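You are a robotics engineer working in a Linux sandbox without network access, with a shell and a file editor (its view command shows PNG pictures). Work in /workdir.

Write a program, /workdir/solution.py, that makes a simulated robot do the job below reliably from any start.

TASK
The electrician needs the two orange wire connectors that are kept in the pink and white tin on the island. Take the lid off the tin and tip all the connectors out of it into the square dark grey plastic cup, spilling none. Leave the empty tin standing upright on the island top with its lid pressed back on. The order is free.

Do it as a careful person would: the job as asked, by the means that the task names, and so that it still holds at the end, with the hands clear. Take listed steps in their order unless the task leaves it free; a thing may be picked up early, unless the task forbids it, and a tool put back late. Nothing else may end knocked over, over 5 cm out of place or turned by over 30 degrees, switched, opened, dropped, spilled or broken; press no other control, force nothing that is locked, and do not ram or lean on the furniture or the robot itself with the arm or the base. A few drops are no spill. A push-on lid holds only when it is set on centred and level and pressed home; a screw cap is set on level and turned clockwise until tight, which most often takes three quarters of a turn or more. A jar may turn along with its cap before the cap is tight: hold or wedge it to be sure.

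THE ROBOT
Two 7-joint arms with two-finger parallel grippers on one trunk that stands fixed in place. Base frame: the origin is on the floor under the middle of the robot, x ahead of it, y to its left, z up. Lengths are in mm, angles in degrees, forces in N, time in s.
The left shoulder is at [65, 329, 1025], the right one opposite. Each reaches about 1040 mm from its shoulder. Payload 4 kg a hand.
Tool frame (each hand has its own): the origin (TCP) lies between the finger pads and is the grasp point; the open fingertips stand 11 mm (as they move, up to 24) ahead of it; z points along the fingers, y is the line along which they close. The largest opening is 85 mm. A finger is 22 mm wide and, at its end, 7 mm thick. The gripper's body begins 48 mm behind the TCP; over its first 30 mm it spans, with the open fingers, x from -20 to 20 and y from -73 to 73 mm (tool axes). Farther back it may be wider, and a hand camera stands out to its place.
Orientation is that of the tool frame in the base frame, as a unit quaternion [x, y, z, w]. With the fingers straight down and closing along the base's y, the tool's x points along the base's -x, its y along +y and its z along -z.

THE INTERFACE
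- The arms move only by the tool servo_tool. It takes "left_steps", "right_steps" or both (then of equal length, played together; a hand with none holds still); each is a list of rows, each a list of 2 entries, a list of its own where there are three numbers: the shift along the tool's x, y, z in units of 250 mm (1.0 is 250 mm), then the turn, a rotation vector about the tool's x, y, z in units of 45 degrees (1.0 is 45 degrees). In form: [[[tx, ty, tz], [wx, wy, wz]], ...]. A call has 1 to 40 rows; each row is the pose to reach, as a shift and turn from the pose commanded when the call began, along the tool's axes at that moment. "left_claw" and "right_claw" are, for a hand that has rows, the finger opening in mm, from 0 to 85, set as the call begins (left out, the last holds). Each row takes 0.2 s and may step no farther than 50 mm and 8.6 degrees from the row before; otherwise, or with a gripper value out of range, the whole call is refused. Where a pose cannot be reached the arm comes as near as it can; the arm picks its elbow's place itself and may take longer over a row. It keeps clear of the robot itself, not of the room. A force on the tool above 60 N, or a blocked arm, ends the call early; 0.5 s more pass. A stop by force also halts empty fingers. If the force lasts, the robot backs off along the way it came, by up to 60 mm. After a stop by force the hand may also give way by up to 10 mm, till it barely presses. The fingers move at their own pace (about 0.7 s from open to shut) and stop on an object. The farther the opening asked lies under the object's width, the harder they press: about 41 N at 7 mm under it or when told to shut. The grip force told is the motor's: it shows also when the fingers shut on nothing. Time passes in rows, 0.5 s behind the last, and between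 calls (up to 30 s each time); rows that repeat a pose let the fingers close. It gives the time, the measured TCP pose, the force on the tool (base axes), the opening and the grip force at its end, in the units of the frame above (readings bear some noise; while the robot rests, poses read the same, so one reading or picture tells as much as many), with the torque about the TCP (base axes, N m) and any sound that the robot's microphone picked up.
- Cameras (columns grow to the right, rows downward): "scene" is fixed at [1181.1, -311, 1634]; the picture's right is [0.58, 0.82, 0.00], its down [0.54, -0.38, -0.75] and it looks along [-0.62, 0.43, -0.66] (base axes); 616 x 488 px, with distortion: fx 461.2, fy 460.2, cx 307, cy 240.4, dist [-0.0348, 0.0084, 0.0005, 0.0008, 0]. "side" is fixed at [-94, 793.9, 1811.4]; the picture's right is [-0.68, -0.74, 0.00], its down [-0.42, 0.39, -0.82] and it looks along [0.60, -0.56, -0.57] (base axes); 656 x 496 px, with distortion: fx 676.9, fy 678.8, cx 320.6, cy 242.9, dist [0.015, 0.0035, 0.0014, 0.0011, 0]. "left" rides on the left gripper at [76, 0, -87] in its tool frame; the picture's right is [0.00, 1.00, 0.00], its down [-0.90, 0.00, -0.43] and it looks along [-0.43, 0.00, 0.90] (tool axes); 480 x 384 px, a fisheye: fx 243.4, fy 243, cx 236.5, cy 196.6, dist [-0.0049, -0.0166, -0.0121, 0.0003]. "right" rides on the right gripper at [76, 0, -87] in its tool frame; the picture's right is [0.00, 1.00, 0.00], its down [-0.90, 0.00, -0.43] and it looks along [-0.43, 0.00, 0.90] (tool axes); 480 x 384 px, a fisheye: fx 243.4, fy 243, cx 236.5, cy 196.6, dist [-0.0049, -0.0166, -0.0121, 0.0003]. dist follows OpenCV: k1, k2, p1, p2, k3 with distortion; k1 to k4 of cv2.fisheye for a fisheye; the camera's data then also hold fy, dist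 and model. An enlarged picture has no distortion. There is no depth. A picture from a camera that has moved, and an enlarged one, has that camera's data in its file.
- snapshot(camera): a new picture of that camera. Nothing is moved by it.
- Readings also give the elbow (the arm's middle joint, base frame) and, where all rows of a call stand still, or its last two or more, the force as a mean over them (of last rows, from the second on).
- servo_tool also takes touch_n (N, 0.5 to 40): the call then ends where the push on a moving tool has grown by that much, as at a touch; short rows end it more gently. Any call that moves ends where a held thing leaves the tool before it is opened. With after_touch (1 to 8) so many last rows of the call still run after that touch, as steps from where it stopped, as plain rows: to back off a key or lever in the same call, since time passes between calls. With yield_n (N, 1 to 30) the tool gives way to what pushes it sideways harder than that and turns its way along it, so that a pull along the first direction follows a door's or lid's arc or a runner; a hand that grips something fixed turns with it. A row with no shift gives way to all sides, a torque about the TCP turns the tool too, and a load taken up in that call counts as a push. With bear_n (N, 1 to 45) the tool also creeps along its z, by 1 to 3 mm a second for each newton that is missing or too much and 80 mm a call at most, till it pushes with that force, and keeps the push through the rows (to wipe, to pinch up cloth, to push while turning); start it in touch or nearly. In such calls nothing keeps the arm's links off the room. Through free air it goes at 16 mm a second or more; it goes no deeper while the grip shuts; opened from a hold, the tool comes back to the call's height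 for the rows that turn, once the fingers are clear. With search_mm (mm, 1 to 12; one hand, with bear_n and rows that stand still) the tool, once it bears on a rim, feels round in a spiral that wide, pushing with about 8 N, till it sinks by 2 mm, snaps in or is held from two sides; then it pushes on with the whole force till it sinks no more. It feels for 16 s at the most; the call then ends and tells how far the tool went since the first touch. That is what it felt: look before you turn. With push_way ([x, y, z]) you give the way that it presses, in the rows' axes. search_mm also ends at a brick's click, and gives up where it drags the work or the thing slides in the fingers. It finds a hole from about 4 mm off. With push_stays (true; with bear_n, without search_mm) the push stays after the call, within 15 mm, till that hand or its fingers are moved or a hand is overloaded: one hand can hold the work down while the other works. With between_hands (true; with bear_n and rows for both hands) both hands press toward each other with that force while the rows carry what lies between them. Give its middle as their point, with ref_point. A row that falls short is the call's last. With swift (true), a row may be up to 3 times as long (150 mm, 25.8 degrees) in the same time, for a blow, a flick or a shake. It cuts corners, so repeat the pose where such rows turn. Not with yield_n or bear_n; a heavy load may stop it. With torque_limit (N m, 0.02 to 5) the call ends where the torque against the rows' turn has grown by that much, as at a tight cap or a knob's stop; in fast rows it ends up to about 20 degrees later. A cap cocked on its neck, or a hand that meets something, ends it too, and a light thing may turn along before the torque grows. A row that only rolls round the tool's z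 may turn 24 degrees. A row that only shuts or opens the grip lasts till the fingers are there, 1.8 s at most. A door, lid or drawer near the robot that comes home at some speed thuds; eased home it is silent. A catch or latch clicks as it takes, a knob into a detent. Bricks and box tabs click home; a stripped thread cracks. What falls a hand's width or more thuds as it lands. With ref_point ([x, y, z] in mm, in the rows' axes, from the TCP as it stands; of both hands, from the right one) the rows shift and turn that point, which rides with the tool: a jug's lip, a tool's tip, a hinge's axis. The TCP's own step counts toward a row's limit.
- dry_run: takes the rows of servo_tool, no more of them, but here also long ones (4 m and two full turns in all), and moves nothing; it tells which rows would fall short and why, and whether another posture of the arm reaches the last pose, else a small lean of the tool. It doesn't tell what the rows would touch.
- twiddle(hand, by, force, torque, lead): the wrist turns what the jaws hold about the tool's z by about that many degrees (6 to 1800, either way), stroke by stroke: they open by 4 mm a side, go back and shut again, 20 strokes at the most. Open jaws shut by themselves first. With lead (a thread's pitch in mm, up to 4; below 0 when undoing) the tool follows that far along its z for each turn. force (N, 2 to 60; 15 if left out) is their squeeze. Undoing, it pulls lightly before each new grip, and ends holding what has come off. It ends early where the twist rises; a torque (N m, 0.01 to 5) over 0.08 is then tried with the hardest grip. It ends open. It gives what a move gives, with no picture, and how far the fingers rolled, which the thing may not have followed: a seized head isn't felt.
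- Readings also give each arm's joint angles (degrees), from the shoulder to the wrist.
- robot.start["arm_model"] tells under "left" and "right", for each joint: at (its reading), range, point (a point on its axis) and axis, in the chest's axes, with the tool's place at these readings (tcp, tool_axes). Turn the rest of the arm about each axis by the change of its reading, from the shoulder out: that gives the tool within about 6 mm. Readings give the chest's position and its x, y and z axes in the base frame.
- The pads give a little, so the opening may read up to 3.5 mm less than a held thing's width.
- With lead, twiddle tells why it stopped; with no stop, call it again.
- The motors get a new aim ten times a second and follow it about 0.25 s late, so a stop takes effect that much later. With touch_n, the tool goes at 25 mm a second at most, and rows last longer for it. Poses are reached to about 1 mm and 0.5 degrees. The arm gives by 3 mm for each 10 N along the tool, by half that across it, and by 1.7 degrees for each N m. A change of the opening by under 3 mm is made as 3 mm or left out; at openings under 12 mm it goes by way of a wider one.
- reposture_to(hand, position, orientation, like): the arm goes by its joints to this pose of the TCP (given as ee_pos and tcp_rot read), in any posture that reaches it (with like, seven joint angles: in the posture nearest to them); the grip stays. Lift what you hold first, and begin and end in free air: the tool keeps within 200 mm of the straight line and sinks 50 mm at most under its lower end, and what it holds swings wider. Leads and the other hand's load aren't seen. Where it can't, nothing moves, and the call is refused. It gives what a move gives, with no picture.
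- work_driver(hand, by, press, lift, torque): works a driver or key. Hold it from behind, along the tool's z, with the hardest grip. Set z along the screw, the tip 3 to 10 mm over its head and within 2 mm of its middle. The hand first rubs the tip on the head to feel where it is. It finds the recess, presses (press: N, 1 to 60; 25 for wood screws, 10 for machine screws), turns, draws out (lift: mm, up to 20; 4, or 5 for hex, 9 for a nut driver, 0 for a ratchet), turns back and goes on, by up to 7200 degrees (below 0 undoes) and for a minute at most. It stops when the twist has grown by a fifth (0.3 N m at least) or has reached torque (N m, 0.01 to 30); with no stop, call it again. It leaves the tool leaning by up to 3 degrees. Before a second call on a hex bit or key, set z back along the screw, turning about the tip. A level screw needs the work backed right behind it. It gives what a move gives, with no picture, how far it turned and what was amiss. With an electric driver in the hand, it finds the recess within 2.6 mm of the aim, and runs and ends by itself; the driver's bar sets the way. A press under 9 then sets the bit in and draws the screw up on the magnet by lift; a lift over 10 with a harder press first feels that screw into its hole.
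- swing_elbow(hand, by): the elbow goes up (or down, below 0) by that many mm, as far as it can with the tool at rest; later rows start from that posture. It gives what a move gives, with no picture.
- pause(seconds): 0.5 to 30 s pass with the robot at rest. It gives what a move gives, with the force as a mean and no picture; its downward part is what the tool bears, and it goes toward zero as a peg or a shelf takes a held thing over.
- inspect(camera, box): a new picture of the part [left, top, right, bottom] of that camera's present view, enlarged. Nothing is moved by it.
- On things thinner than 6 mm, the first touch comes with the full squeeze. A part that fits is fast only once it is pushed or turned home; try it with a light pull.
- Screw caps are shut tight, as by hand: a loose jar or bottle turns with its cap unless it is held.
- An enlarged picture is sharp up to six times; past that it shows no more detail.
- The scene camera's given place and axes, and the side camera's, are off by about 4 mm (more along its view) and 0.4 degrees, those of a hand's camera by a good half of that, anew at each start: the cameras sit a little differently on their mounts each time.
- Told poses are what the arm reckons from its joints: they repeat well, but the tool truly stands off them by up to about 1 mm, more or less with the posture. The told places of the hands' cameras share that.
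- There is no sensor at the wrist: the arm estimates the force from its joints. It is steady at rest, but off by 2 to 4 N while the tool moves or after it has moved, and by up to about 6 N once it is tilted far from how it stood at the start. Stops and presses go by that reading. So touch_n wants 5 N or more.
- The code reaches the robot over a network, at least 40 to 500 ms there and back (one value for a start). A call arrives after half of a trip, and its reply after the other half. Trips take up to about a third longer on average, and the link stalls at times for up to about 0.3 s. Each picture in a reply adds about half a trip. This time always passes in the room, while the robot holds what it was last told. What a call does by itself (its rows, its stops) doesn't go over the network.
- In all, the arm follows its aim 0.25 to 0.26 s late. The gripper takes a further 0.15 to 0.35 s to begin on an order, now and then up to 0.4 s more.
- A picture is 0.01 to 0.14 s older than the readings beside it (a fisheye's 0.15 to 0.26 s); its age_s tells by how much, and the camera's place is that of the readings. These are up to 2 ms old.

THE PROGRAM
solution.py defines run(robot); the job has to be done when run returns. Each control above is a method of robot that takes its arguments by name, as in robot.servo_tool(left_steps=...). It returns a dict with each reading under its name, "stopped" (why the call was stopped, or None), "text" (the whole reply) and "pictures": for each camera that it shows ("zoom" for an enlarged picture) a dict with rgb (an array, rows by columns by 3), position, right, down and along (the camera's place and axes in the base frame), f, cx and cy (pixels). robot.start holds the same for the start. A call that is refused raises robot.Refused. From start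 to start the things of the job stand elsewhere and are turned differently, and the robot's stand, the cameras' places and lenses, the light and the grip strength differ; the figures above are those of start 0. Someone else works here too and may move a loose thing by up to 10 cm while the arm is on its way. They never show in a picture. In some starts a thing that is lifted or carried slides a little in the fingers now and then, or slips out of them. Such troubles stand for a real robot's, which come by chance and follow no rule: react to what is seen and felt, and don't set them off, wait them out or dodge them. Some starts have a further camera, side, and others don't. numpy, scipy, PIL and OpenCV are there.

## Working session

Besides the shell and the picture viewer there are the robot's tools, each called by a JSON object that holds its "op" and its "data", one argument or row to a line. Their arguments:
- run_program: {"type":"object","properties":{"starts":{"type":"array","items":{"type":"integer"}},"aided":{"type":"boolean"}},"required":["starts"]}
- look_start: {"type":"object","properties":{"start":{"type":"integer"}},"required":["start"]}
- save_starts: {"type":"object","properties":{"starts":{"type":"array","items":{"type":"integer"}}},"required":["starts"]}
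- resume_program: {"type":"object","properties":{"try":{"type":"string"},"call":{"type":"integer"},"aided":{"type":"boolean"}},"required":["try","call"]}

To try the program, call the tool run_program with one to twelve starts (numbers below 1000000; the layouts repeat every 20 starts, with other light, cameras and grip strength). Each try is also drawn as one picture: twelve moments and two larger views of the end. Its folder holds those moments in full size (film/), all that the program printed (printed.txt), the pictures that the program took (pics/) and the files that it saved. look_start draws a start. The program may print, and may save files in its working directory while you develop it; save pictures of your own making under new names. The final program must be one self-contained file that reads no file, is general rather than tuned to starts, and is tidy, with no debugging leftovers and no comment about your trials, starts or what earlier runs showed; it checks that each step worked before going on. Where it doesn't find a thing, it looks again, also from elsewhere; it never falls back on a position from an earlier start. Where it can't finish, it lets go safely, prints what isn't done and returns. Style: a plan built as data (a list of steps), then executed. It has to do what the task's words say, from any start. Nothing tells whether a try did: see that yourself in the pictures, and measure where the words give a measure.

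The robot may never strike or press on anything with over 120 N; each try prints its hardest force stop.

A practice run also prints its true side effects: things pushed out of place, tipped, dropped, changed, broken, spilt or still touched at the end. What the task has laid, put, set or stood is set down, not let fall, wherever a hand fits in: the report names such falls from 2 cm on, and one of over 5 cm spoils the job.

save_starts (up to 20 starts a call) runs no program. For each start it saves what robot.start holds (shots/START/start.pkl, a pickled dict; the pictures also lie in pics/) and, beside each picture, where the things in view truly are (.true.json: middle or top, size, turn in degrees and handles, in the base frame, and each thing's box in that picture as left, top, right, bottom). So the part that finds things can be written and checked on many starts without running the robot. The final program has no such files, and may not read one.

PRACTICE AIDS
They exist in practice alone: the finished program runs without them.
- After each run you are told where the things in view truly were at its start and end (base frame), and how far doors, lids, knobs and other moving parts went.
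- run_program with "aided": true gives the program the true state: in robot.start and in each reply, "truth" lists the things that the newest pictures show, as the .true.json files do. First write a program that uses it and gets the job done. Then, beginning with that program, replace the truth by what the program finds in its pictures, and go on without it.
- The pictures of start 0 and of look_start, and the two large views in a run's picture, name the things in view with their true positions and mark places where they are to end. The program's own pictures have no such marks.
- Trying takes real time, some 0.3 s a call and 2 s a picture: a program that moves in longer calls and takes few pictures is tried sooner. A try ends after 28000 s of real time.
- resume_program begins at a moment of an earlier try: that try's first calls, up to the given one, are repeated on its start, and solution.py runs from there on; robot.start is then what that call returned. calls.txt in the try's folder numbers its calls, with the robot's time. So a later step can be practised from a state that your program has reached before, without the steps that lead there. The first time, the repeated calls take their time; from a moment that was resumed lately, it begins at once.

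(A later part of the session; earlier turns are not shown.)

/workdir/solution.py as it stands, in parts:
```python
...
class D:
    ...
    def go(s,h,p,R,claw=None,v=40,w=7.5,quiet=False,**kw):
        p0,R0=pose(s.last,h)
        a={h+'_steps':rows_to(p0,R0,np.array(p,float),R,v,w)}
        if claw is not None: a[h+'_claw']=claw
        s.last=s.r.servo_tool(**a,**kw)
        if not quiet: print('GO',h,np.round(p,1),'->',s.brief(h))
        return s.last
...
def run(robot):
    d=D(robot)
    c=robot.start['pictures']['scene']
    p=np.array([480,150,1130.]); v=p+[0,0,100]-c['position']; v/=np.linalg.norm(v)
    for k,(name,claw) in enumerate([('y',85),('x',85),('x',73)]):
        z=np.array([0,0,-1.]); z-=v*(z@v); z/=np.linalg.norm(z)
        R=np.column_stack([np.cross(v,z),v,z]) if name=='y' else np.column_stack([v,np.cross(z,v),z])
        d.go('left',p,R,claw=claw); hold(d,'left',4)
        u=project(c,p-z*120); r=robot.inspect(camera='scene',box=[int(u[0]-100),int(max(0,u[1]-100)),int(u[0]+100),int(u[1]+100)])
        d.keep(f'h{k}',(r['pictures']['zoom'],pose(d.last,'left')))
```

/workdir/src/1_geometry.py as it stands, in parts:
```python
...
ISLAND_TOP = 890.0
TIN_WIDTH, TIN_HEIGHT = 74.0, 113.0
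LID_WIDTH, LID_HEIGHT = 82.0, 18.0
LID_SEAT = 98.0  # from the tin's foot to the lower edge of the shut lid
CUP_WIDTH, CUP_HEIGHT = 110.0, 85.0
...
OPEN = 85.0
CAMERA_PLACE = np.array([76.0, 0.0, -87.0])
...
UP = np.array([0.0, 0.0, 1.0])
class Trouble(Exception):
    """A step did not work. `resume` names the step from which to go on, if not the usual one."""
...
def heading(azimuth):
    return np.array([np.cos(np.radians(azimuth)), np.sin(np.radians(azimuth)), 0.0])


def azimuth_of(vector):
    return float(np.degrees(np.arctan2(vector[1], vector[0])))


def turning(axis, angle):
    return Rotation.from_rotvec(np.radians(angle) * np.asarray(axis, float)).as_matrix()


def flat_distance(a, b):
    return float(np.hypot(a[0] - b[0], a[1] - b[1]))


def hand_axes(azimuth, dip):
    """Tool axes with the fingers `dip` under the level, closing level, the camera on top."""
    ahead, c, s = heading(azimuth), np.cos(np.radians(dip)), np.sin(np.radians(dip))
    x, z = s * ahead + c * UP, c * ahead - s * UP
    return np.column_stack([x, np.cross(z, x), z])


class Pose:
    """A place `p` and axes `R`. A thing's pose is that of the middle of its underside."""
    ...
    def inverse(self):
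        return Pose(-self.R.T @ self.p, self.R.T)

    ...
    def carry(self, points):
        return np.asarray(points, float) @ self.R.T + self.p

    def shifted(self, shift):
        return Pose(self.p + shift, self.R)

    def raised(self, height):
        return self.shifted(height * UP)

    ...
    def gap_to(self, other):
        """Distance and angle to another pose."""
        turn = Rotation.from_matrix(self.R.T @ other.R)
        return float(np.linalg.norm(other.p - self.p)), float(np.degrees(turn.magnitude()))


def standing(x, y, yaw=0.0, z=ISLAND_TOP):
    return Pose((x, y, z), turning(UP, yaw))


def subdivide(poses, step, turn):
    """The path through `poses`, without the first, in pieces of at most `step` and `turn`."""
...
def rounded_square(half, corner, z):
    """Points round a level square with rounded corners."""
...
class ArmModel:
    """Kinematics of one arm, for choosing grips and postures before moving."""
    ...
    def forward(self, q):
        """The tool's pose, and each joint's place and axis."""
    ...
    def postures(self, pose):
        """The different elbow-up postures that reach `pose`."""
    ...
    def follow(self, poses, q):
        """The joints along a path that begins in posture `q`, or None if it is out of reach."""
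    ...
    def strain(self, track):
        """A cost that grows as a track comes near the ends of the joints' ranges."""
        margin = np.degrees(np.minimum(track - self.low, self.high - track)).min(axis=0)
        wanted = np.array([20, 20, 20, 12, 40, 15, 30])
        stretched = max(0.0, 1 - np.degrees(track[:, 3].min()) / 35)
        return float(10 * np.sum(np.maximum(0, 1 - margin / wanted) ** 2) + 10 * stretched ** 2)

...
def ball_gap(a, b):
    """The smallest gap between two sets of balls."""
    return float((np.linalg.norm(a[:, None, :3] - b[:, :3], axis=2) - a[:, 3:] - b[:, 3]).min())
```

```bash
cd /workdir; cat > src/3_rig.py <<'E'
# ---------------------------------------------------------------------------- moving the robot

class Rig:
    """The robot's controls in terms of poses in the base frame."""

    def __init__(self, robot):
        self.robot = robot
        self.readings = robot.start
        self.arms = {hand: ArmModel(robot.start, hand) for hand in ("left", "right")}
        self.sounds = []

    def call(self, control, **arguments):
        try:
            reply = getattr(self.robot, control)(**arguments)
        except self.robot.Refused as refusal:
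            raise Trouble(f"{control} was refused: {refusal}") from None
        if "left_ee_pos" in reply:
            self.readings = reply
        self.sounds += [sound.strip() for sound in str(reply.get("heard") or "").split(",") if sound.strip()]
        return reply

    def pose(self, hand):
        return Pose(self.readings[f"{hand}_ee_pos"], Rotation.from_quat(self.readings[f"{hand}_tcp_rot"]).as_matrix())

    def joints(self, hand):
        return np.radians(self.readings[f"{hand}_joint angles"])

    def balls(self, hand):
        return self.arms[hand].balls([self.joints(hand)])

    def opening(self, hand):
        return self.readings[f"{hand}_gripper_width"]

    def holds(self, hand, width):
        return self.readings[f"{hand}_finger_force"] > 8 and abs(self.opening(hand) - width + 0.5) < 2.5

    def moment(self, hand):
        return np.array(self.readings[f"{hand}_moment"])

    def rows(self, hand, path):
        back = self.pose(hand).inverse
        steps = [back @ pose for pose in path]
        return [[(step.p / 250).tolist(), (Rotation.from_matrix(step.R).as_rotvec(degrees=True) / 45).tolist()]
                for step in steps]

    def glide(self, hand, poses, step=40.0, turn=7.5, **options):
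        """Move through `poses`; returns why the hand was stopped, or None."""
        poses = list(poses)
        while poses:
            here = self.pose(hand)
            path = subdivide([here] + poses, step, turn)
            count = 1
            while count < min(40, len(path)) and here.gap_to(path[count])[1] < 160:
                count += 1
            stopped = self.call("servo_tool", **{f"{hand}_steps": self.rows(hand, path[:count])}, **options)["stopped"]
            if stopped:
                return stopped
            distance, angle = self.pose(hand).gap_to(path[count - 1])
            if distance > 10 or angle > 4:
                return f"the {hand} hand fell short by {distance:.0f} mm and {angle:.0f} degrees"
            poses = path[count:]
        return None

    def move(self, hand, poses, **options):
        stopped = self.glide(hand, poses, **options)
        if stopped:
            raise Trouble(stopped)

    def settle(self, hand, pose):
        """Come to `pose` as exactly as the arm can."""
        for _ in range(4):
            self.move(hand, [pose], step=15.0)
            distance, angle = self.pose(hand).gap_to(pose)
            if flat_distance(self.pose(hand).p, pose.p) < 0.5 and distance < 1.2 and angle < 0.5:
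                break

    def feel(self, hand, pose, force=6.0, step=3.0):
        """Creep toward `pose`; tells whether something was touched on the way."""
        stopped = self.glide(hand, [pose], step=step, touch_n=force)
        if stopped and "force" not in stopped:
            raise Trouble(stopped)
        return bool(stopped)

    def stay(self, hand, rows, **options):
        return self.call("servo_tool", **{f"{hand}_steps": [[[0, 0, 0], [0, 0, 0]]] * rows}, **options)

    def jaws(self, hand, opening):
        self.stay(hand, 5, **{f"{hand}_claw": opening})

    def can_follow(self, hand, path):
        reply = self.call("dry_run", **{f"{hand}_steps": self.rows(hand, path)})
        return "fall short" not in reply["text"]

    def reposture(self, hand, pose, q):
        stopped = self.call("reposture_to", hand=hand, position=pose.p.tolist(), like=np.degrees(q).tolist(),
                            orientation=Rotation.from_matrix(pose.R).as_quat().tolist())["stopped"]
        if stopped:
            raise Trouble(stopped)

    def snapshot(self, camera):
        return self.call("snapshot", camera=camera)["pictures"][camera]

    def enlarge(self, camera, picture, points):
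        """A new, enlarged picture of the part of `picture` that shows `points`."""
        pixels = project(picture, points)
        size = np.array(picture["rgb"].shape[1::-1])
        low = np.clip(pixels.min(axis=0) - 4, 0, size - 40)
        high = np.clip(pixels.max(axis=0) + 4, low + 40, size)
        box = [int(v) for v in (*low, *high)]
        return self.call("inspect", camera=camera, box=box)["pictures"]["zoom"]


E
cat > src/4_room.py <<'E'
# ---------------------------------------------------------------------------- keeping clear

class Room:
    """The island top and what stands on it, apart from the things of the job."""

    CELL, REACH, TALLEST = 6.0, 520.0, 260.0

    def __init__(self, middle, points=()):
        """`points` lie on the upper edges of things; each stands for a stump down to the island."""
        self.corner = np.array([middle[0] - self.REACH, middle[1] - self.REACH, ISLAND_TOP])
        side, layers = int(2 * self.REACH / self.CELL), int(self.TALLEST / self.CELL)
        heights = np.zeros((side, side))
        for x, y, z in np.reshape(points, (-1, 3)) - self.corner:
            i, j = int(round(x / self.CELL)), int(round(y / self.CELL))
            if 0 <= i < side and 0 <= j < side:
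                heights[i, j] = max(heights[i, j], z)
        tips = heights.copy()
        for radius in (1, 2, 3):
            disc = cv2.getStructuringElement(cv2.MORPH_ELLIPSE, (2 * radius + 1, 2 * radius + 1))
            heights = np.maximum(heights, cv2.dilate(tips, disc) - 15 * (radius - 1))
        free = np.arange(layers) * self.CELL > heights[..., None]
        self.field = ndimage.distance_transform_edt(free) * self.CELL

    def gap(self, balls, things=()):
        """The smallest gap between `balls` and the room or `things`, each a pose, width and height."""
        centres, radii = balls[:, :3], balls[:, 3]
        cells = (centres - self.corner) / self.CELL
        above = np.maximum(0, cells[:, 2] - self.field.shape[2] + 1) * self.CELL
        distances = ndimage.map_coordinates(self.field, cells.T, order=1, mode="nearest") + above
        distances = np.minimum(distances, centres[:, 2] - ISLAND_TOP)
        for pose, width, height in things:
            outside = np.abs(pose.inverse.carry(centres) - UP * height / 2) - np.array([width, width, height]) / 2
            distances = np.minimum(distances, np.linalg.norm(np.maximum(outside, 0), axis=1))
        return float((distances - radii).min())


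def crowding(gap, wanted=35.0):
    """A cost that grows as a gap shrinks."""
    return 20 * max(0.0, 1 - gap / wanted) ** 2 + 3 * max(0.0, -gap)


def tin_balls(poses):
    corners = np.array([(x, y, z) for x in (-17, 17) for y in (-17, 17) for z in (20, 56, 93)], float)
    centres = np.vstack([pose.carry(corners) for pose in poses])
    return np.c_[centres, np.full(len(centres), 27.0)]


# ---------------------------------------------------------------------------- grips and the pour

HIGH = ISLAND_TOP + 310  # height of the tool for changing an arm's posture
HOLD_DIP = 15.0
POUR_TILT = 140.0
LID_GRIP_HEIGHT = 10.0  # of the tool above the lid's lower edge


def side_grip(tin, azimuth, dip):
    """The tool's pose round the tin's waist, set back so that the palm clears the wall."""
    set_back = 5 + 0.4 * (dip - HOLD_DIP)
    return Pose(tin.p + 56 * UP - set_back * heading(azimuth), hand_axes(azimuth, dip))


def lid_grip(lid, azimuth):
    return Pose(lid.p + LID_GRIP_HEIGHT * UP, hand_axes(azimuth, 90))


def nearest_face(thing, azimuth):
    """The azimuth square to one of a square thing's sides that lies nearest to `azimuth`."""
    return azimuth + (thing.yaw - azimuth + 45) % 90 - 45


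def eye_over(point, azimuth, dip=90.0):
    """The tool's pose that puts its camera at `point`."""
    axes = hand_axes(azimuth, dip)
    return Pose(point - axes @ CAMERA_PLACE, axes)


def pouring_tin(cup, grip, azimuth, side, tilt):
    """The tin's pose when tipped by `tilt` over a corner of its mouth, that corner over the cup.

    `grip` is the tool's pose in the tin's frame, whose x points away from the hand. The hand
    keeps pointing along `azimuth`; `side` (1 or -1) picks the corner on its left or right.
    """
    outward = heading(45 * side)
    R = turning(np.cross(UP, outward), tilt)
    spin = turning(UP, azimuth - azimuth_of(R @ grip.R[:, 2]))
    spout = 48 * outward + TIN_HEIGHT * UP
    clearance = np.interp(tilt, [0, 60, 100], [45, 32, 22]) + max(0.0, TIN_HEIGHT * np.cos(np.radians(tilt)))
    target = cup.p + (CUP_HEIGHT + clearance) * UP - 15 * spin @ outward
    return Pose(target - spin @ R @ spout, spin @ R)


E
cat > src/5_job.py <<'E'
# ---------------------------------------------------------------------------- the job

Pour = namedtuple("Pour", "face dip posture azimuth side height")


class Job:
    """What is known of the things, and the steps that act on them."""

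    def __init__(self, robot):
        self.rig = Rig(robot)
        self.eyes = Eyes(self.rig)
        self.worker = self.helper = None
        self.tin = self.lid = self.cup = None
        self.room = self.bare = None
        self.hold_azimuth = self.pour = self.grip = None

    # ------------------------------------------------------------------ getting about

    def things(self, *without):
        sizes = {"tin": (self.tin, LID_WIDTH, TIN_HEIGHT + 3), "lid": (self.lid, LID_WIDTH, LID_HEIGHT),
                 "cup": (self.cup, CUP_WIDTH, CUP_HEIGHT)}
        return [size for name, size in sizes.items() if size[0] is not None and name not in without]

    def other(self, hand):
        return "left" if hand == "right" else "right"

    def cost(self, hand, track, *without):
        """How awkward and how tight a track of joints is; the things named are left out."""
        if track is None:
            return np.inf
        arm = self.rig.arms[hand]
        return arm.strain(track) + crowding(self.room.gap(arm.balls(track), self.things(*without)))

    def best_posture(self, hand, pose, way_out=(), without=()):
        """Cost, and joints at the end of `way_out`, of the best posture that reaches `pose`."""
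        arm = self.rig.arms[hand]
        path = [pose] + subdivide([pose, *way_out], 45, 10)
        options = [(np.inf, None)]
        for q in arm.postures(pose):
            track = arm.follow(path, q)
            if track is not None:
                options.append((self.cost(hand, track, *without), track[-1]))
        return min(options, key=lambda option: option[0])

    def travel(self, hand, pose, q):
        """Bring the empty hand to `pose` in a posture like `q`, over whatever is in the way."""
        rig, arm = self.rig, self.rig.arms[hand]
        here, others = rig.pose(hand), rig.balls(self.other(hand))
        for height in (0, HIGH - 100, HIGH - 50, HIGH, HIGH + 60):
            rise, fall = ([end] + subdivide([end, end.raised(max(0, height - end.p[2]))], 30, 8)
                          for end in (here, pose))
            first, last = arm.follow(rise, rig.joints(hand)), arm.follow(fall, q)
            if first is None or last is None:
                continue
            count = int(np.degrees(np.abs(last[-1] - first[-1]).max()) / 5) + 4
            across = [arm.forward(between)[0] for between in np.linspace(first[-1], last[-1], count)]
            track = arm.follow(across + fall[::-1], first[-1])
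            if track is None or np.abs(track[-1] - last[0]).max() > 0.7:
                continue
            ends = min(self.room.gap(arm.balls([end]), self.things()) for end in (first[-1], last[-1]))
            swept = arm.balls(track[:count])
            if self.room.gap(swept, self.things()) >= 40 and ends >= 40 and ball_gap(swept, others) > 15:
                if not rig.glide(hand, simplified(rise + across + fall[::-1])):
                    if np.abs(rig.joints(hand) - q)[4:].max() < 1.2:
                        return
                break
        self.swing(hand, pose, q)

    def swing(self, hand, pose, q):
        """Go to `pose` by the joints, high above the island."""
        rig, arm = self.rig, self.rig.arms[hand]
        rig.glide(hand, [self.drawn_up(hand, rig.pose(hand))])
        if rig.pose(hand).p[2] < HIGH - 30:
            raise Trouble(f"the {hand} hand cannot rise clear of the island")
        above = self.drawn_up(hand, pose)
        track = arm.follow(subdivide([pose, above], 30, 8), q)
        rig.reposture(hand, above, q if track is None else track[-1])
        rig.move(hand, [pose.raised(min(60, above.p[2] - pose.p[2])), pose] if above.p[2] > pose.p[2] else [pose])

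    def drawn_up(self, hand, pose):
        """`pose` raised to the height for travel and, if need be, drawn in to stay within reach."""
        above = pose.raised(max(0, HIGH - pose.p[2]))
        wrist = above.carry((0, 0, -310)) - self.rig.arms[hand].shoulder
        spare = np.sqrt(max(0.0, 705 ** 2 - wrist[2] ** 2)) - np.hypot(*wrist[:2])
        return above.shifted(min(0.0, spare) * heading(azimuth_of(wrist)))

    def look_down(self, point, short=0.0):
        """Put the worker's camera at `point`, or up to `short` nearer to the shoulder."""
        azimuth = azimuth_of(point - self.rig.arms[self.worker].shoulder)
        options = []
        for back, dip, lift in product(sorted({0.0, short / 2, short}), (78, 62, 48), (0, 50)):
            pose = eye_over(point - back * heading(azimuth) + lift * UP, azimuth, dip)
            cost, q = self.best_posture(self.worker, pose)
            options.append((cost + (78 - dip) / 15 + back / 30 + lift / 25, pose, q))
            if options[-1][0] < 0.5:
                break
        cost, pose, q = min(options, key=lambda option: option[0])
        if q is None:
            raise Trouble("the place is too far away to look at")
        self.travel(self.worker, pose, q)

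    def examine(self, shape, guess):
        """The pose of a thing that stands near `guess`, seen from above; None if it is not there."""
        for _ in range(3):
            self.look_down(guess.p + (shape.height + 210) * UP, short=50)
            found = self.eyes.locate(self.worker, shape, guess, reach=130)
            if found is None or flat_distance(found.p, guess.p) < 30:
                return found
            guess = found
        return guess

    def park(self, hand):
        """Put a hand high and out of the other's way, its camera toward the cup."""
        shoulder = self.rig.arms[hand].shoulder
        sight = azimuth_of(self.cup.p - shoulder)
        aside = np.sign(shoulder[1])
        place = shoulder + 380 * heading(aside * max(aside * sight, -10))
        place[2] = HIGH + 30
        pose = Pose(place, hand_axes(azimuth_of(self.cup.p - place), 30))
        cost, q = self.best_posture(hand, pose)
        if q is None:
            raise Trouble(f"there is no place to rest the {hand} hand")
        self.travel(hand, pose, q)

    # ------------------------------------------------------------------ steps

    def survey(self):
        """Find the tin and the cup, and map what else stands near them."""
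        rig = self.rig
        self.tin, self.cup = self.eyes.spot()
        self.worker, self.helper = sorted(rig.arms, key=lambda hand: sum(
            flat_distance(rig.arms[hand].shoulder, thing.p) for thing in (self.tin, self.cup)))
        self.room = Room(self.tin.p)
        self.park(self.helper)
        middle = (2 * self.tin.p + self.cup.p) / 3 + 400 * UP
        outward = azimuth_of(middle - rig.arms[self.worker].shoulder)
        pictures = []
        for ahead, aside in ((-150, 0), (-50, 130), (80, 100), (0, 0), (80, -100), (-50, -130)):
            self.look_down(middle + ahead * heading(outward) + aside * heading(outward + 90), short=100)
            pictures.append(self.eyes.picture(self.worker))
        self.room = Room(self.tin.p, self.eyes.clutter(pictures, self.tin, self.cup))
        self.bare = self.eyes.bare_places(pictures, self.tin)
        self.cup = self.examine(CUP, self.cup)
        self.tin = self.examine(SHUT_TIN, self.tin)
        if self.tin is None or self.cup is None:
            raise Trouble("the tin or the cup was not found")

    def steady_tin(self):
        """The helper takes the tin by its waist while the worker watches from above."""
        rig, options = self.rig, []
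        for azimuth in self.tin.yaw + 90 * np.arange(4):
            grip = side_grip(self.tin, azimuth, HOLD_DIP)
            before = grip.shifted(-80 * grip.R[:, 2])
            waiting = before.shifted(150 * UP - 70 * heading(azimuth))
            top = lid_grip(self.tin.raised(LID_SEAT), azimuth)
            watch = eye_over(self.tin.p + 325 * UP, azimuth)
            hold_cost, hold_q = self.best_posture(self.helper, grip, [before, waiting], ["tin"])
            top_cost, top_q = self.best_posture(self.worker, top, [top.raised(60), watch], ["tin"])
            if hold_q is not None and top_q is not None:
                apart = ball_gap(rig.arms[self.helper].balls([hold_q]), rig.arms[self.worker].balls([top_q]))
                options.append((hold_cost + top_cost + crowding(apart), azimuth, waiting, hold_q, watch, top_q))
        if not options:
            raise Trouble("the two hands cannot both reach the tin")
        _, azimuth, waiting, hold_q, watch, top_q = min(options, key=lambda option: option[0])
        self.travel(self.worker, watch, top_q)
        self.travel(self.helper, waiting, hold_q)

        for distance in (80, 0):
            self.tin = self.check_place(SHUT_TIN, self.tin, 20 if distance else 8)
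            grip = side_grip(self.tin, nearest_face(self.tin, azimuth), HOLD_DIP)
            rig.move(self.helper, [grip.shifted(-distance * grip.R[:, 2])], step=25, **({} if distance else {"touch_n": 8}))
        self.tin = self.check_place(SHUT_TIN, self.tin, 8)
        rig.jaws(self.helper, TIN_WIDTH - 10)
        if not rig.holds(self.helper, TIN_WIDTH):
            raise Trouble("the helper's fingers did not close on the tin")
        self.hold_azimuth = azimuth

    def check_place(self, shape, expected, tolerance):
        """Measure a thing from where the worker is; it must still stand about where expected."""
        found = self.eyes.locate(self.worker, shape, expected, reach=40)
        if found is None or flat_distance(found.p, expected.p) > tolerance or \
                abs(nearest_face(found, expected.yaw) - expected.yaw) > tolerance:
            raise Trouble(f"the {shape.name} is not where it was")
        return found

    def grip_lid(self, lid, azimuth):
        """Lower the worker's fingers round the lid, which leaves them little room, and grip it."""
        rig, hand = self.rig, self.worker
        grip = lid_grip(lid, nearest_face(lid, azimuth))
        across, offset = grip.R[:, 1], 0.0
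        rig.move(hand, [grip.raised(50)], step=30)
        for _ in range(6):
            aim = grip.shifted(offset * across)
            rig.settle(hand, aim.raised(25))
            unloaded = rig.moment(hand)
            if not rig.feel(hand, aim, force=8) or rig.pose(hand).p[2] < aim.p[2] + 4:
                break
            rig.stay(hand, 3, bear_n=12)
            blocked_side = np.sign((rig.moment(hand) - unloaded) @ np.cross(across, UP))
            offset += 1.5 * blocked_side
        else:
            raise Trouble("the fingers did not go down round the lid")
        rig.jaws(hand, LID_WIDTH - 10)
        if not rig.holds(hand, LID_WIDTH):
            raise Trouble("the fingers did not close on the lid")
        self.grip = rig.pose(hand).inverse @ Pose(lid.p, turning(UP, nearest_face(lid, azimuth)))

    def pull_lid(self):
        rig, hand = self.rig, self.worker
        self.tin = self.check_place(SHUT_TIN, self.tin, 10)
        self.grip_lid(self.tin.raised(LID_SEAT), self.hold_azimuth)
        start = rig.pose(hand)
        rig.move(hand, [start.raised(25)], step=4)
        rig.move(hand, [start.raised(50)], step=15)
        if not rig.holds(hand, LID_WIDTH):
            raise Trouble("the lid is not in the hand")

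    def lay_lid_down(self):
        rig, hand, arm = self.rig, self.worker, self.rig.arms[self.worker]
        here, helper = rig.pose(hand), rig.balls(self.helper)
        options = []
        for place in self.bare:
            if not 135 < flat_distance(place, self.tin.p) < 300 or flat_distance(place, self.cup.p) < 150:
                continue
            down = Pose(place + LID_GRIP_HEIGHT * UP, here.R)
            over = down.raised(here.p[2] - down.p[2])
            track = arm.follow(subdivide([here, over, down], 45, 8), rig.joints(hand))
            if track is not None:
                balls = arm.balls(track[1:])
                balls = balls[balls[:, 2] - balls[:, 3] > ISLAND_TOP + 15]
                tight = min(self.room.gap(balls, self.things("tin")), ball_gap(arm.balls(track[-3:]), helper),
                            self.room.gap(arm.balls(track[-2:-1]), self.things()))
                options.append((arm.strain(track) + crowding(tight) + flat_distance(place, self.tin.p) / 100, over, down))
        if not options:
            raise Trouble("there is no free place for the lid")
        _, over, down = min(options, key=lambda option: option[0])
        rig.move(hand, [over, down.raised(35)], step=25)
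        held = self.eyes.in_hand(hand, LID, self.grip)
        if not rig.feel(hand, down.raised(-5)):
            raise Trouble("the lid did not meet the island")
        self.lid = standing(*down.p[:2], (down @ self.grip).yaw)
        rig.jaws(hand, OPEN)
        rig.move(hand, [rig.pose(hand).raised(30)], step=6)
        rig.move(hand, [over])

    def release_tin(self):
        rig, hand = self.rig, self.helper
        rig.jaws(hand, OPEN)
        here = rig.pose(hand)
        before = here.shifted(-80 * here.R[:, 2])
        rig.move(hand, [before], step=20)
        rig.move(hand, [before.shifted(150 * UP - 70 * heading(azimuth_of(here.R[:, 2])))])
        self.park(hand)

    def pour_path(self, tin, grip, pour):
        """The tin's poses from where it stands to above the cup, and from there to fully tipped."""
        tipping = [pouring_tin(self.cup, grip, pour.azimuth, pour.side, tilt) for tilt in np.linspace(0, POUR_TILT, 15)]
        lifted = tin.raised(pour.height - tin.p[2])
        return [tin, lifted, tipping[0].raised(pour.height - tipping[0].p[2]), tipping[0]], tipping

    def choose_pour(self):
        hand, arm = self.worker, self.rig.arms[self.worker]
        grips = []
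        for face, dip in product(self.tin.yaw + 90 * np.arange(4), (25.0, 33.0)):
            tool = side_grip(self.tin, face, dip)
            for q in arm.postures(tool):
                track = arm.follow(subdivide([tool, tool.raised(1), tool.raised(130)], 45, 8), q)
                if track is not None:
                    grips.append((self.cost(hand, track, "tin") + (dip - 25) / 8, face, dip, track))
        outward = azimuth_of(self.cup.p - arm.shoulder)
        best = (np.inf, None)
        for grip_cost, face, dip, rising in sorted(grips, key=lambda option: option[0]):
            tin = standing(*self.tin.p[:2], face)
            grip = tin.inverse @ side_grip(tin, face, dip)
            for swing, side, height in product((0, -25, 25, -50, 50), (1, -1), (130, 220)):
                cost = grip_cost + abs(swing) / 50 + (height - 130) / 45
                if cost >= best[0]:
                    continue
                pour = Pour(face, dip, rising[-1], outward + swing, side, ISLAND_TOP + height)
                carrying, tipping = self.pour_path(tin, grip, pour)
                path = subdivide(carrying[1:], 40, 10) + tipping[1:]
                track = arm.follow([pose @ grip for pose in path], rising[-1])
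                if track is not None:
                    balls = np.vstack([arm.balls(track), tin_balls(path)])
                    cost += arm.strain(track) + crowding(self.room.gap(balls))
                    cost += crowding(self.room.gap(arm.balls(track), self.things("tin")), 15)
                    best = min(best, (cost, pour), key=lambda option: option[0])
        if best[1] is None:
            raise Trouble("no way to pour is within reach")
        return best[1]

    def take_tin(self):
        rig, hand = self.rig, self.worker
        self.cup = self.examine(CUP, self.cup)
        self.tin = self.examine(OPEN_TIN, self.tin)
        self.pour = self.choose_pour()
        self.travel(hand, side_grip(self.tin, self.pour.face, self.pour.dip).raised(130), self.pour.posture)
        for height, tolerance in ((88, 20), (0, 8)):
            found = self.check_place(OPEN_TIN, self.tin, tolerance)
            self.tin = standing(*found.p[:2], nearest_face(found, self.pour.face))
            tool = side_grip(self.tin, self.tin.yaw, self.pour.dip)
            rig.settle(hand, tool.raised(88))
        if rig.feel(hand, tool, force=8, step=5):
            raise Trouble("a finger met the tin's rim")
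        rig.jaws(hand, TIN_WIDTH - 10)
        if not rig.holds(hand, TIN_WIDTH):
            raise Trouble("the fingers did not close on the tin")
        self.grip = rig.pose(hand).inverse @ self.tin
        self.eyes.in_hand(hand, OPEN_TIN, self.grip)

    def empty_tin(self):
        rig, hand = self.rig, self.worker
        grip = self.grip.inverse
        carrying, tipping = self.pour_path(self.tin, grip, self.pour)
        rig.move(hand, [carrying[1] @ grip], step=15)
        self.eyes.in_hand(hand, OPEN_TIN, self.grip)
        self.eyes.cup_stays(self.cup, self.helper)
        rig.move(hand, [pose @ grip for pose in carrying[2:]], step=25, turn=6)
        rig.move(hand, [pose @ grip for pose in tipping[1:7]], step=25, turn=6)
        self.eyes.in_hand(hand, OPEN_TIN, self.grip)
        self.eyes.cup_stays(self.cup, self.helper)
        rig.move(hand, [pose @ grip for pose in tipping[7:]], step=15, turn=3)
        rig.stay(hand, 5)
        self.eyes.in_hand(hand, OPEN_TIN, self.grip)
        rig.move(hand, [pose @ grip for pose in tipping[-2::-1] + carrying[-2:0:-1]], step=25, turn=6)

    def stand_tin(self):
        rig, hand = self.rig, self.worker
        self.eyes.in_hand(hand, OPEN_TIN, self.grip)
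        tool = self.tin @ self.grip.inverse
        rig.move(hand, [tool.raised(30)], step=20)
        if not rig.feel(hand, tool.raised(-8)):
            raise Trouble("the tin did not meet the island")
        rig.jaws(hand, OPEN)
        rig.move(hand, [rig.pose(hand).raised(130)], step=15)

    def count_connectors(self):
        self.cup = self.examine(CUP, self.cup)
        self.eyes.connectors(self.worker, self.cup)
        self.tin = self.examine(OPEN_TIN, self.tin)

    def take_lid(self):
        rig, hand = self.rig, self.worker
        options = []
        for azimuth in self.lid.yaw + 90 * np.arange(4):
            grip = lid_grip(self.lid, azimuth)
            watch = eye_over(self.lid.p + 300 * UP, azimuth)
            onto = lid_grip(self.tin.raised(LID_SEAT), nearest_face(self.tin, azimuth))
            cost, q = self.best_posture(hand, grip.raised(35), [grip.raised(180), watch], ["lid"])
            options.append((cost + self.best_posture(hand, onto, [onto.raised(90)], ["tin"])[0], azimuth, watch, q))
        cost, azimuth, watch, q = min(options, key=lambda option: option[0])
        if not np.isfinite(cost):
            raise Trouble("the lid is out of reach")
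        self.travel(hand, watch, q)
        self.lid = self.check_place(LID, self.lid, 25)
        grip = lid_grip(self.lid, nearest_face(self.lid, azimuth))
        rig.move(hand, [grip.raised(watch.p[2] - grip.p[2]), grip.raised(60)])
        self.lid = self.check_place(LID, self.lid, 8)
        self.grip_lid(self.lid, azimuth)
        self.eyes.in_hand(hand, LID, self.grip)
        rig.move(hand, [rig.pose(hand).raised(180)], step=15)

    def set_lid_on(self):
        rig, hand = self.rig, self.worker
        azimuth = nearest_face(self.tin, rig.pose(hand).yaw)
        rig.move(hand, [eye_over(self.tin.p + 275 * UP, azimuth)], step=25)
        self.tin = self.check_place(OPEN_TIN, self.tin, 20)
        self.grip = self.eyes.in_hand(hand, LID, self.grip)
        seat = standing(*self.tin.p[:2], nearest_face(self.tin, azimuth)).raised(LID_SEAT)
        tool = seat @ self.grip.inverse
        rig.move(hand, [tool.raised(rig.pose(hand).p[2] - tool.p[2]), tool.raised(40)], step=25)
        self.grip = self.eyes.in_hand(hand, LID, self.grip)
        tool = seat @ self.grip.inverse
        rig.settle(hand, tool.raised(22))
        rig.feel(hand, tool.raised(-4), step=2)
        rig.jaws(hand, OPEN)
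        rig.move(hand, [rig.pose(hand).raised(30)], step=6)
        rig.move(hand, [rig.pose(hand).raised(35)])

    def press_lid(self):
        rig, hand = self.rig, self.worker
        self.tin = self.check_place(SHUT_TIN, self.tin, 15)
        rig.jaws(hand, 25)
        top = Pose(self.tin.p + (LID_SEAT + LID_HEIGHT + 23) * UP, hand_axes(rig.pose(hand).yaw, 90))
        rig.move(hand, [top.raised(20)], step=20)
        rig.feel(hand, top.raised(-8))
        for force in (15, 25, 35):
            rig.stay(hand, 4, bear_n=force)
        rig.move(hand, [top.raised(90)], step=15)
        rig.jaws(hand, OPEN)

    def withdraw(self):
        self.rig.move(self.worker, [self.drawn_up(self.worker, self.rig.pose(self.worker))])


def simplified(path):
    """`path` without the poses that lie too close to the one before them."""
    kept = [path[0]]
    for pose, following in zip(path[1:], path[2:]):
        distance, angle = kept[-1].gap_to(following)
        if distance > 38 or angle > 7:
            kept.append(pose)
    return kept[1:] + [path[-1]]


E
cat > dev/stub.py <<'E'
import pickle
Shape=namedtuple('Shape','name height')
CUP=Shape('cup',85);SHUT_TIN=Shape('shut tin',116);OPEN_TIN=Shape('open tin',113);LID=Shape('lid',18)
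def project(c,P):
    P=np.asarray(P,float); d=P-c['position']
    x,y,z=d@c['right'],d@c['down'],d@c['along']
    k=c.get('dist'); m=c.get('model')
    if m=='fisheye':
        r=np.hypot(x,y); t=np.arctan2(r,z); t2=t*t
        s=t*(1+t2*(k[0]+t2*(k[1]+t2*(k[2]+t2*k[3]))))/np.maximum(r,1e-9); u,v=x*s,y*s
    else: u,v=x/z,y/z
    return np.stack([c['f']*u+c['cx'],c.get('fy',c['f'])*v+c['cy']],-1)
TRUTH={}; CONN=[]; N=[0]
_call=Rig.call
def call(self,control,**a):
    r=_call(self,control,**a)
    t=r.get('truth',[])
    for x in t: TRUTH[x['name']]=x
    if control in('servo_tool','reposture_to'):
        h='left' if ('left_steps' in a or a.get('hand')=='left') else 'right'
        o={k:v for k,v in a.items() if 'steps' not in k and k not in('position','orientation','like','hand')}
        s=' '.join(f"{x['name'][-3:]}{[int(v) for v in x['centre']]}y{x['yaw']:.0f}t{x['tilt']}".replace(' ','') for x in t if x['name'] in('tea tin','lid','parts cup') or 'conn' in x['name'])
        print(f"  {r['time_s']} {control[:3]} {h[0]} {o or ''} p={r[h+'_ee_pos']} F={r[h+'_ft_force']} M={r[h+'_moment']} w={r[h+'_gripper_width']} q={np.round(r[h+'_joint angles']).astype(int).tolist()} {(r['stopped'] or '')[15:90]} {r.get('heard','')} | {s}".replace(', ',','))
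    return r
Rig.call=call
def true_pose(name):
    t=TRUTH[name]; return standing(t['centre'][0],t['centre'][1],t['yaw'],t['foot_top_z'][0])
NAMES={'cup':'parts cup','shut tin':'tea tin','open tin':'tea tin','lid':'lid'}
class Eyes:
    def __init__(s,rig):
        s.rig=rig
        for x in rig.readings['truth']: TRUTH[x['name']]=x
    def save(s,kind,hand,**d):
        N[0]+=1; P=s.rig.pose(hand)
        pickle.dump(dict(kind=kind,hand=hand,tool=(P.p,P.R),opening=s.rig.opening(hand),truth=dict(TRUTH),**d),open(f'rec{N[0]:02d}_{kind}.pkl','wb'))
    def spot(s): return true_pose('tea tin'),true_pose('parts cup')
    def picture(s,hand):
        p=s.rig.snapshot(hand); s.save('survey',hand,pic=p); return p
    def clutter(s,pictures,tin,cup):
        pts=[]
        for n,t in TRUTH.items():
            if n in('glue bottle',): pts+=[(t['centre'][0],t['centre'][1],1075)]+[tuple(standing(*t['centre'][:2],t['yaw']).carry((x,0,130))) for x in(-25,0,25)]
            if n=='tape measure': pts+=[tuple(standing(*t['centre'][:2],t['yaw']).carry((x,y,78))) for x in(-25,0,25) for y in (-15,15)]
        return pts
    def bare_places(s,pictures,tin):
        I=standing(*TRUTH['island top']['top'][:2],TRUTH['island top']['yaw']-90)
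        out=[I.carry((x,y,0)) for x in range(-480,-200,30) for y in range(140,600,30)]
        return [p for p in out if flat_distance(p,TRUTH['glue bottle']['centre'])>110 and flat_distance(p,I.carry((-207,439,0)))>110]
    def locate(s,hand,shape,guess,reach):
        p=s.rig.snapshot(hand); g=true_pose(NAMES[shape.name])
        z=s.rig.enlarge(hand,p,g.carry(np.vstack([rounded_square(70 if shape is CUP else 52,20,h) for h in(0,shape.height)])))
        s.save('locate',hand,pic=p,zoom=z,shape=shape.name,guess=(guess.p,guess.R))
        return standing(*true_pose(NAMES[shape.name]).p[:2],true_pose(NAMES[shape.name]).yaw)
    def in_hand(s,hand,shape,grip):
        p=s.rig.snapshot(hand); T=s.rig.pose(hand)
        s.save('inhand',hand,pic=p,shape=shape.name,grip=(grip.p,grip.R))
        if shape is LID:
            t=TRUTH['lid']; now=T@grip
            return T.inverse@Pose(np.array(t['centre'])-9*UP,now.R)
        t=TRUTH['tea tin']
        if np.linalg.norm((T@grip).carry((0,0,56.5))-t['centre'])>14: raise Trouble('tin slipped')
        return grip
    def cup_stays(s,cup,helper):
        d={}
        for c in(helper,'scene'):
            p=s.rig.snapshot(c); d[c]=p
            d[c+'z']=s.rig.enlarge(c,p,cup.carry(np.vstack([rounded_square(90,40,h) for h in(0,85)])))
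        s.save('watch',helper,pics=d)
    def connectors(s,hand,cup):
        p=s.rig.snapshot(hand); z=s.rig.enlarge(hand,p,cup.carry(rounded_square(45,10,0)))
        s.save('conn',hand,pic=p,zoom=z)
def run(robot):
    job=Job(robot)
    def do(n):
        print('STEP',n); getattr(job,n)()
    for n in 'survey steady_tin pull_lid lay_lid_down release_tin'.split(): do(n)
    for k in range(3):
        try:
            do('take_tin'); print(job.pour); do('empty_tin'); break
        except Trouble as t:
            print('TROUBLE',t); rig=job.rig; h=job.worker
            if rig.holds(h,TIN_WIDTH): rig.feel(h,rig.pose(h).raised(-140),step=5)
            rig.jaws(h,OPEN); rig.move(h,[rig.pose(h).raised(100)])
    for n in 'stand_tin count_connectors'.split(): do(n)
    for k in range(3):
        try:
            do('take_lid')
            if not job.rig.holds(job.worker,LID_WIDTH): raise Trouble('lid lost')
            break
        except Trouble as t:
            print('TROUBLE',t); job.rig.jaws(job.worker,OPEN); job.rig.move(job.worker,[job.rig.pose(job.worker).raised(100)])
            job.lid=true_pose('lid')
    for n in 'set_lid_on press_lid withdraw'.split(): do(n)
E
cat src/1_geometry.py src/3_rig.py src/4_room.py src/5_job.py dev/stub.py > solution.py; python3 -m py_compile solution.py
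```

```text
(no output)
```

{"op": "run_program", "data": {
  "starts": [23],
  "aided": true
}}

```text
start 23: the program crashed; ended at 51 s after 24 calls; force stops 0; side effects: none; picture: runs/007_start23/film.png
truly, at the start (base frame, mm): tea tin middle [630.0, 282.0, 946.0], turned 90.0 degrees; parts cup middle [905.0, 295.0, 932.0], turned 12.0 degrees; island top top [1000.0, -50.0, 890.0], turned 90.0 degrees; fitting list middle [575.0, -145.0, 893.0], its own corners [[662.0, 8.0, 893.0], [448.0, -22.0, 893.0], [487.0, -298.0, 893.0], [701.0, -268.0, 893.0]], 100% lying open; lid middle [630.0, 282.0, 997.0], turned 90.0 degrees; clipboard middle [577.0, -163.0, 896.0], turned -172.0 degrees
truly, at the end (base frame, mm): tea tin middle [630.0, 282.0, 946.0], turned 90.0 degrees; parts cup middle [905.0, 295.0, 932.0], turned 12.0 degrees; island top top [1000.0, -50.0, 890.0], turned 90.0 degrees; lid middle [630.0, 282.0, 997.0], turned 90.0 degrees; glue bottle middle [688.0, 377.0, 982.0], turned 55.0 degrees; first clipboard clip middle [597.0, -304.0, 908.0], turned to -0.0 degrees (shut 0.0, open 30.0); clipboard middle [577.0, -163.0, 896.0], turned -172.0 degrees; tape measure middle [793.0, 389.0, 929.0], turned 80.0 degrees; fitting list middle [575.0, -145.0, 893.0], its own corners [[662.0, 8.0, 893.0], [448.0, -22.0, 893.0], [487.0, -298.0, 893.0], [701.0, -268.0, 893.0]], 100% lying open; red tape measure hook middle [797.0, 410.0, 901.0], slid to -0.0 (shut 0.0, open 75.0); island pan unit upper drawer middle [648.0, 222.0, 775.0], slid to 0.0 (shut 0.0, open 454.0)
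truly, parts that move: first clipboard clip turns from 0 (shut) to 30 (open) degrees: -0 at the start, -0 to -0 on the way, -0 at the end; red tape measure hook slides from 0 (shut) to 75 (open) mm: -0 at the start, -0 to -0 on the way, -0 at the end; island pan unit upper drawer slides from 0 (shut) to 454 (open) mm: 0 at the start, 0 to 0 on the way, 0 at the end
12t0 lid[630,282,997]y90t0
  30.2 ser l  p=[768.4,185.9,1176.9] F=[-1.4,-0.9,-2.5] M=[0.03,-0.38,0.05] w=85.2 q=[19,44,35,25,-29,86,8]   | tin[630,282,946]y90t0 cup[905,295,932]y12t0 lid[630,282,997]y90t0
  32.2 ser l  p=[608.5,176.3,1189.4] F=[-1.0,0.2,-1.9] M=[-0.06,-0.2,-0.01] w=85.2 q=[30,30,34,44,-20,97,10]   | tin[630,282,946]y90t0 cup[905,295,932]y12t0 lid[630,282,997]y90t0
  36.1 ser l  p=[906.3,294.0,1067.8] F=[-0.9,-2.9,-3.0] M=[0.37,-0.45,0.24] w=85.2 q=[12,53,33,38,-34,54,13]   | tin[630,282,946]y90t0 cup[905,295,932]y12t0 lid[630,282,997]y90t0
  41.0 ser l  p=[573.2,288.1,1114.0] F=[-0.9,0.0,-1.0] M=[-0.02,-0.17,-0.03] w=85.2 q=[28,20,36,74,-14,78,12]   | tin[630,282,946]y90t0 cup[905,295,932]y12t0 lid[630,282,997]y90t0
STEP steady_tin
  43.0 ser l  p=[573.8,287.4,1200.2] F=[-1.7,-1.4,-0.9] M=[0.27,-0.34,0.02] w=85.2 q=[24,22,36,55,-15,94,10]   | tin[630,282,946]y90t0 cup[905,295,932]y12t0 lid[630,282,997]y90t0
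  49.5 rep l  p=[563.1,221.2,1200.5] F=[-1.0,-0.6,-0.3] M=[0.1,-0.18,-0.08] w=85.2 q=[13,33,2,32,-1,115,-102]   | tin[630,282,946]y90t0 cup[905,295,932]y12t0 lid[630,282,997]y90t0
  50.5 ser l  p=[584.4,216.3,1194.4] F=[-0.6,1.0,-0.8] M=[-0.16,-0.04,-0.01] w=85.2 q=[12,38,2,25,-1,117,-102]   | tin[630,282,946]y90t0 cup[905,295,932]y12t0 lid[630,282,997]y90t0
Traceback (most recent call last):
  File "solution.py", line 906, in run
    for n in 'survey steady_tin pull_lid lay_lid_down release_tin'.split(): do(n)
                                                                            ~~^^^
  File "solution.py", line 905, in do
    print('STEP',n); getattr(job,n)()
                     ~~~~~~~~~~~~~~^^
  File "solution.py", line 590, in steady_tin
    self.travel(self.worker, watch, top_q)
    ~~~~~~~~~~~^^^^^^^^^^^^^^^^^^^^^^^^^^^
  File "solution.py", line 492, in travel
    self.swing(hand, pose, q)
    ~~~~~~~~~~^^^^^^^^^^^^^^^
  File "solution.py", line 503, in swing
    rig.move(hand, [pose.raised(min(60, above.p[2] - pose.p[2])), pose] if above.p[2] > pose.p[2] else [pose])
    ~~~~~~~~^^^^^^^^^^^^^^^^^^^^^^^^^^^^^^^^^^^^^^^^^^^^^^^^^^^^^^^^^^^^^^^^^^^^^^^^^^^^^^^^^^^^^^^^^^^^^^^^^^
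  File "solution.py", line 289, in move
    raise Trouble(stopped)
<run_path>.Trouble: the left hand fell short by 81 mm and 0 degrees
```

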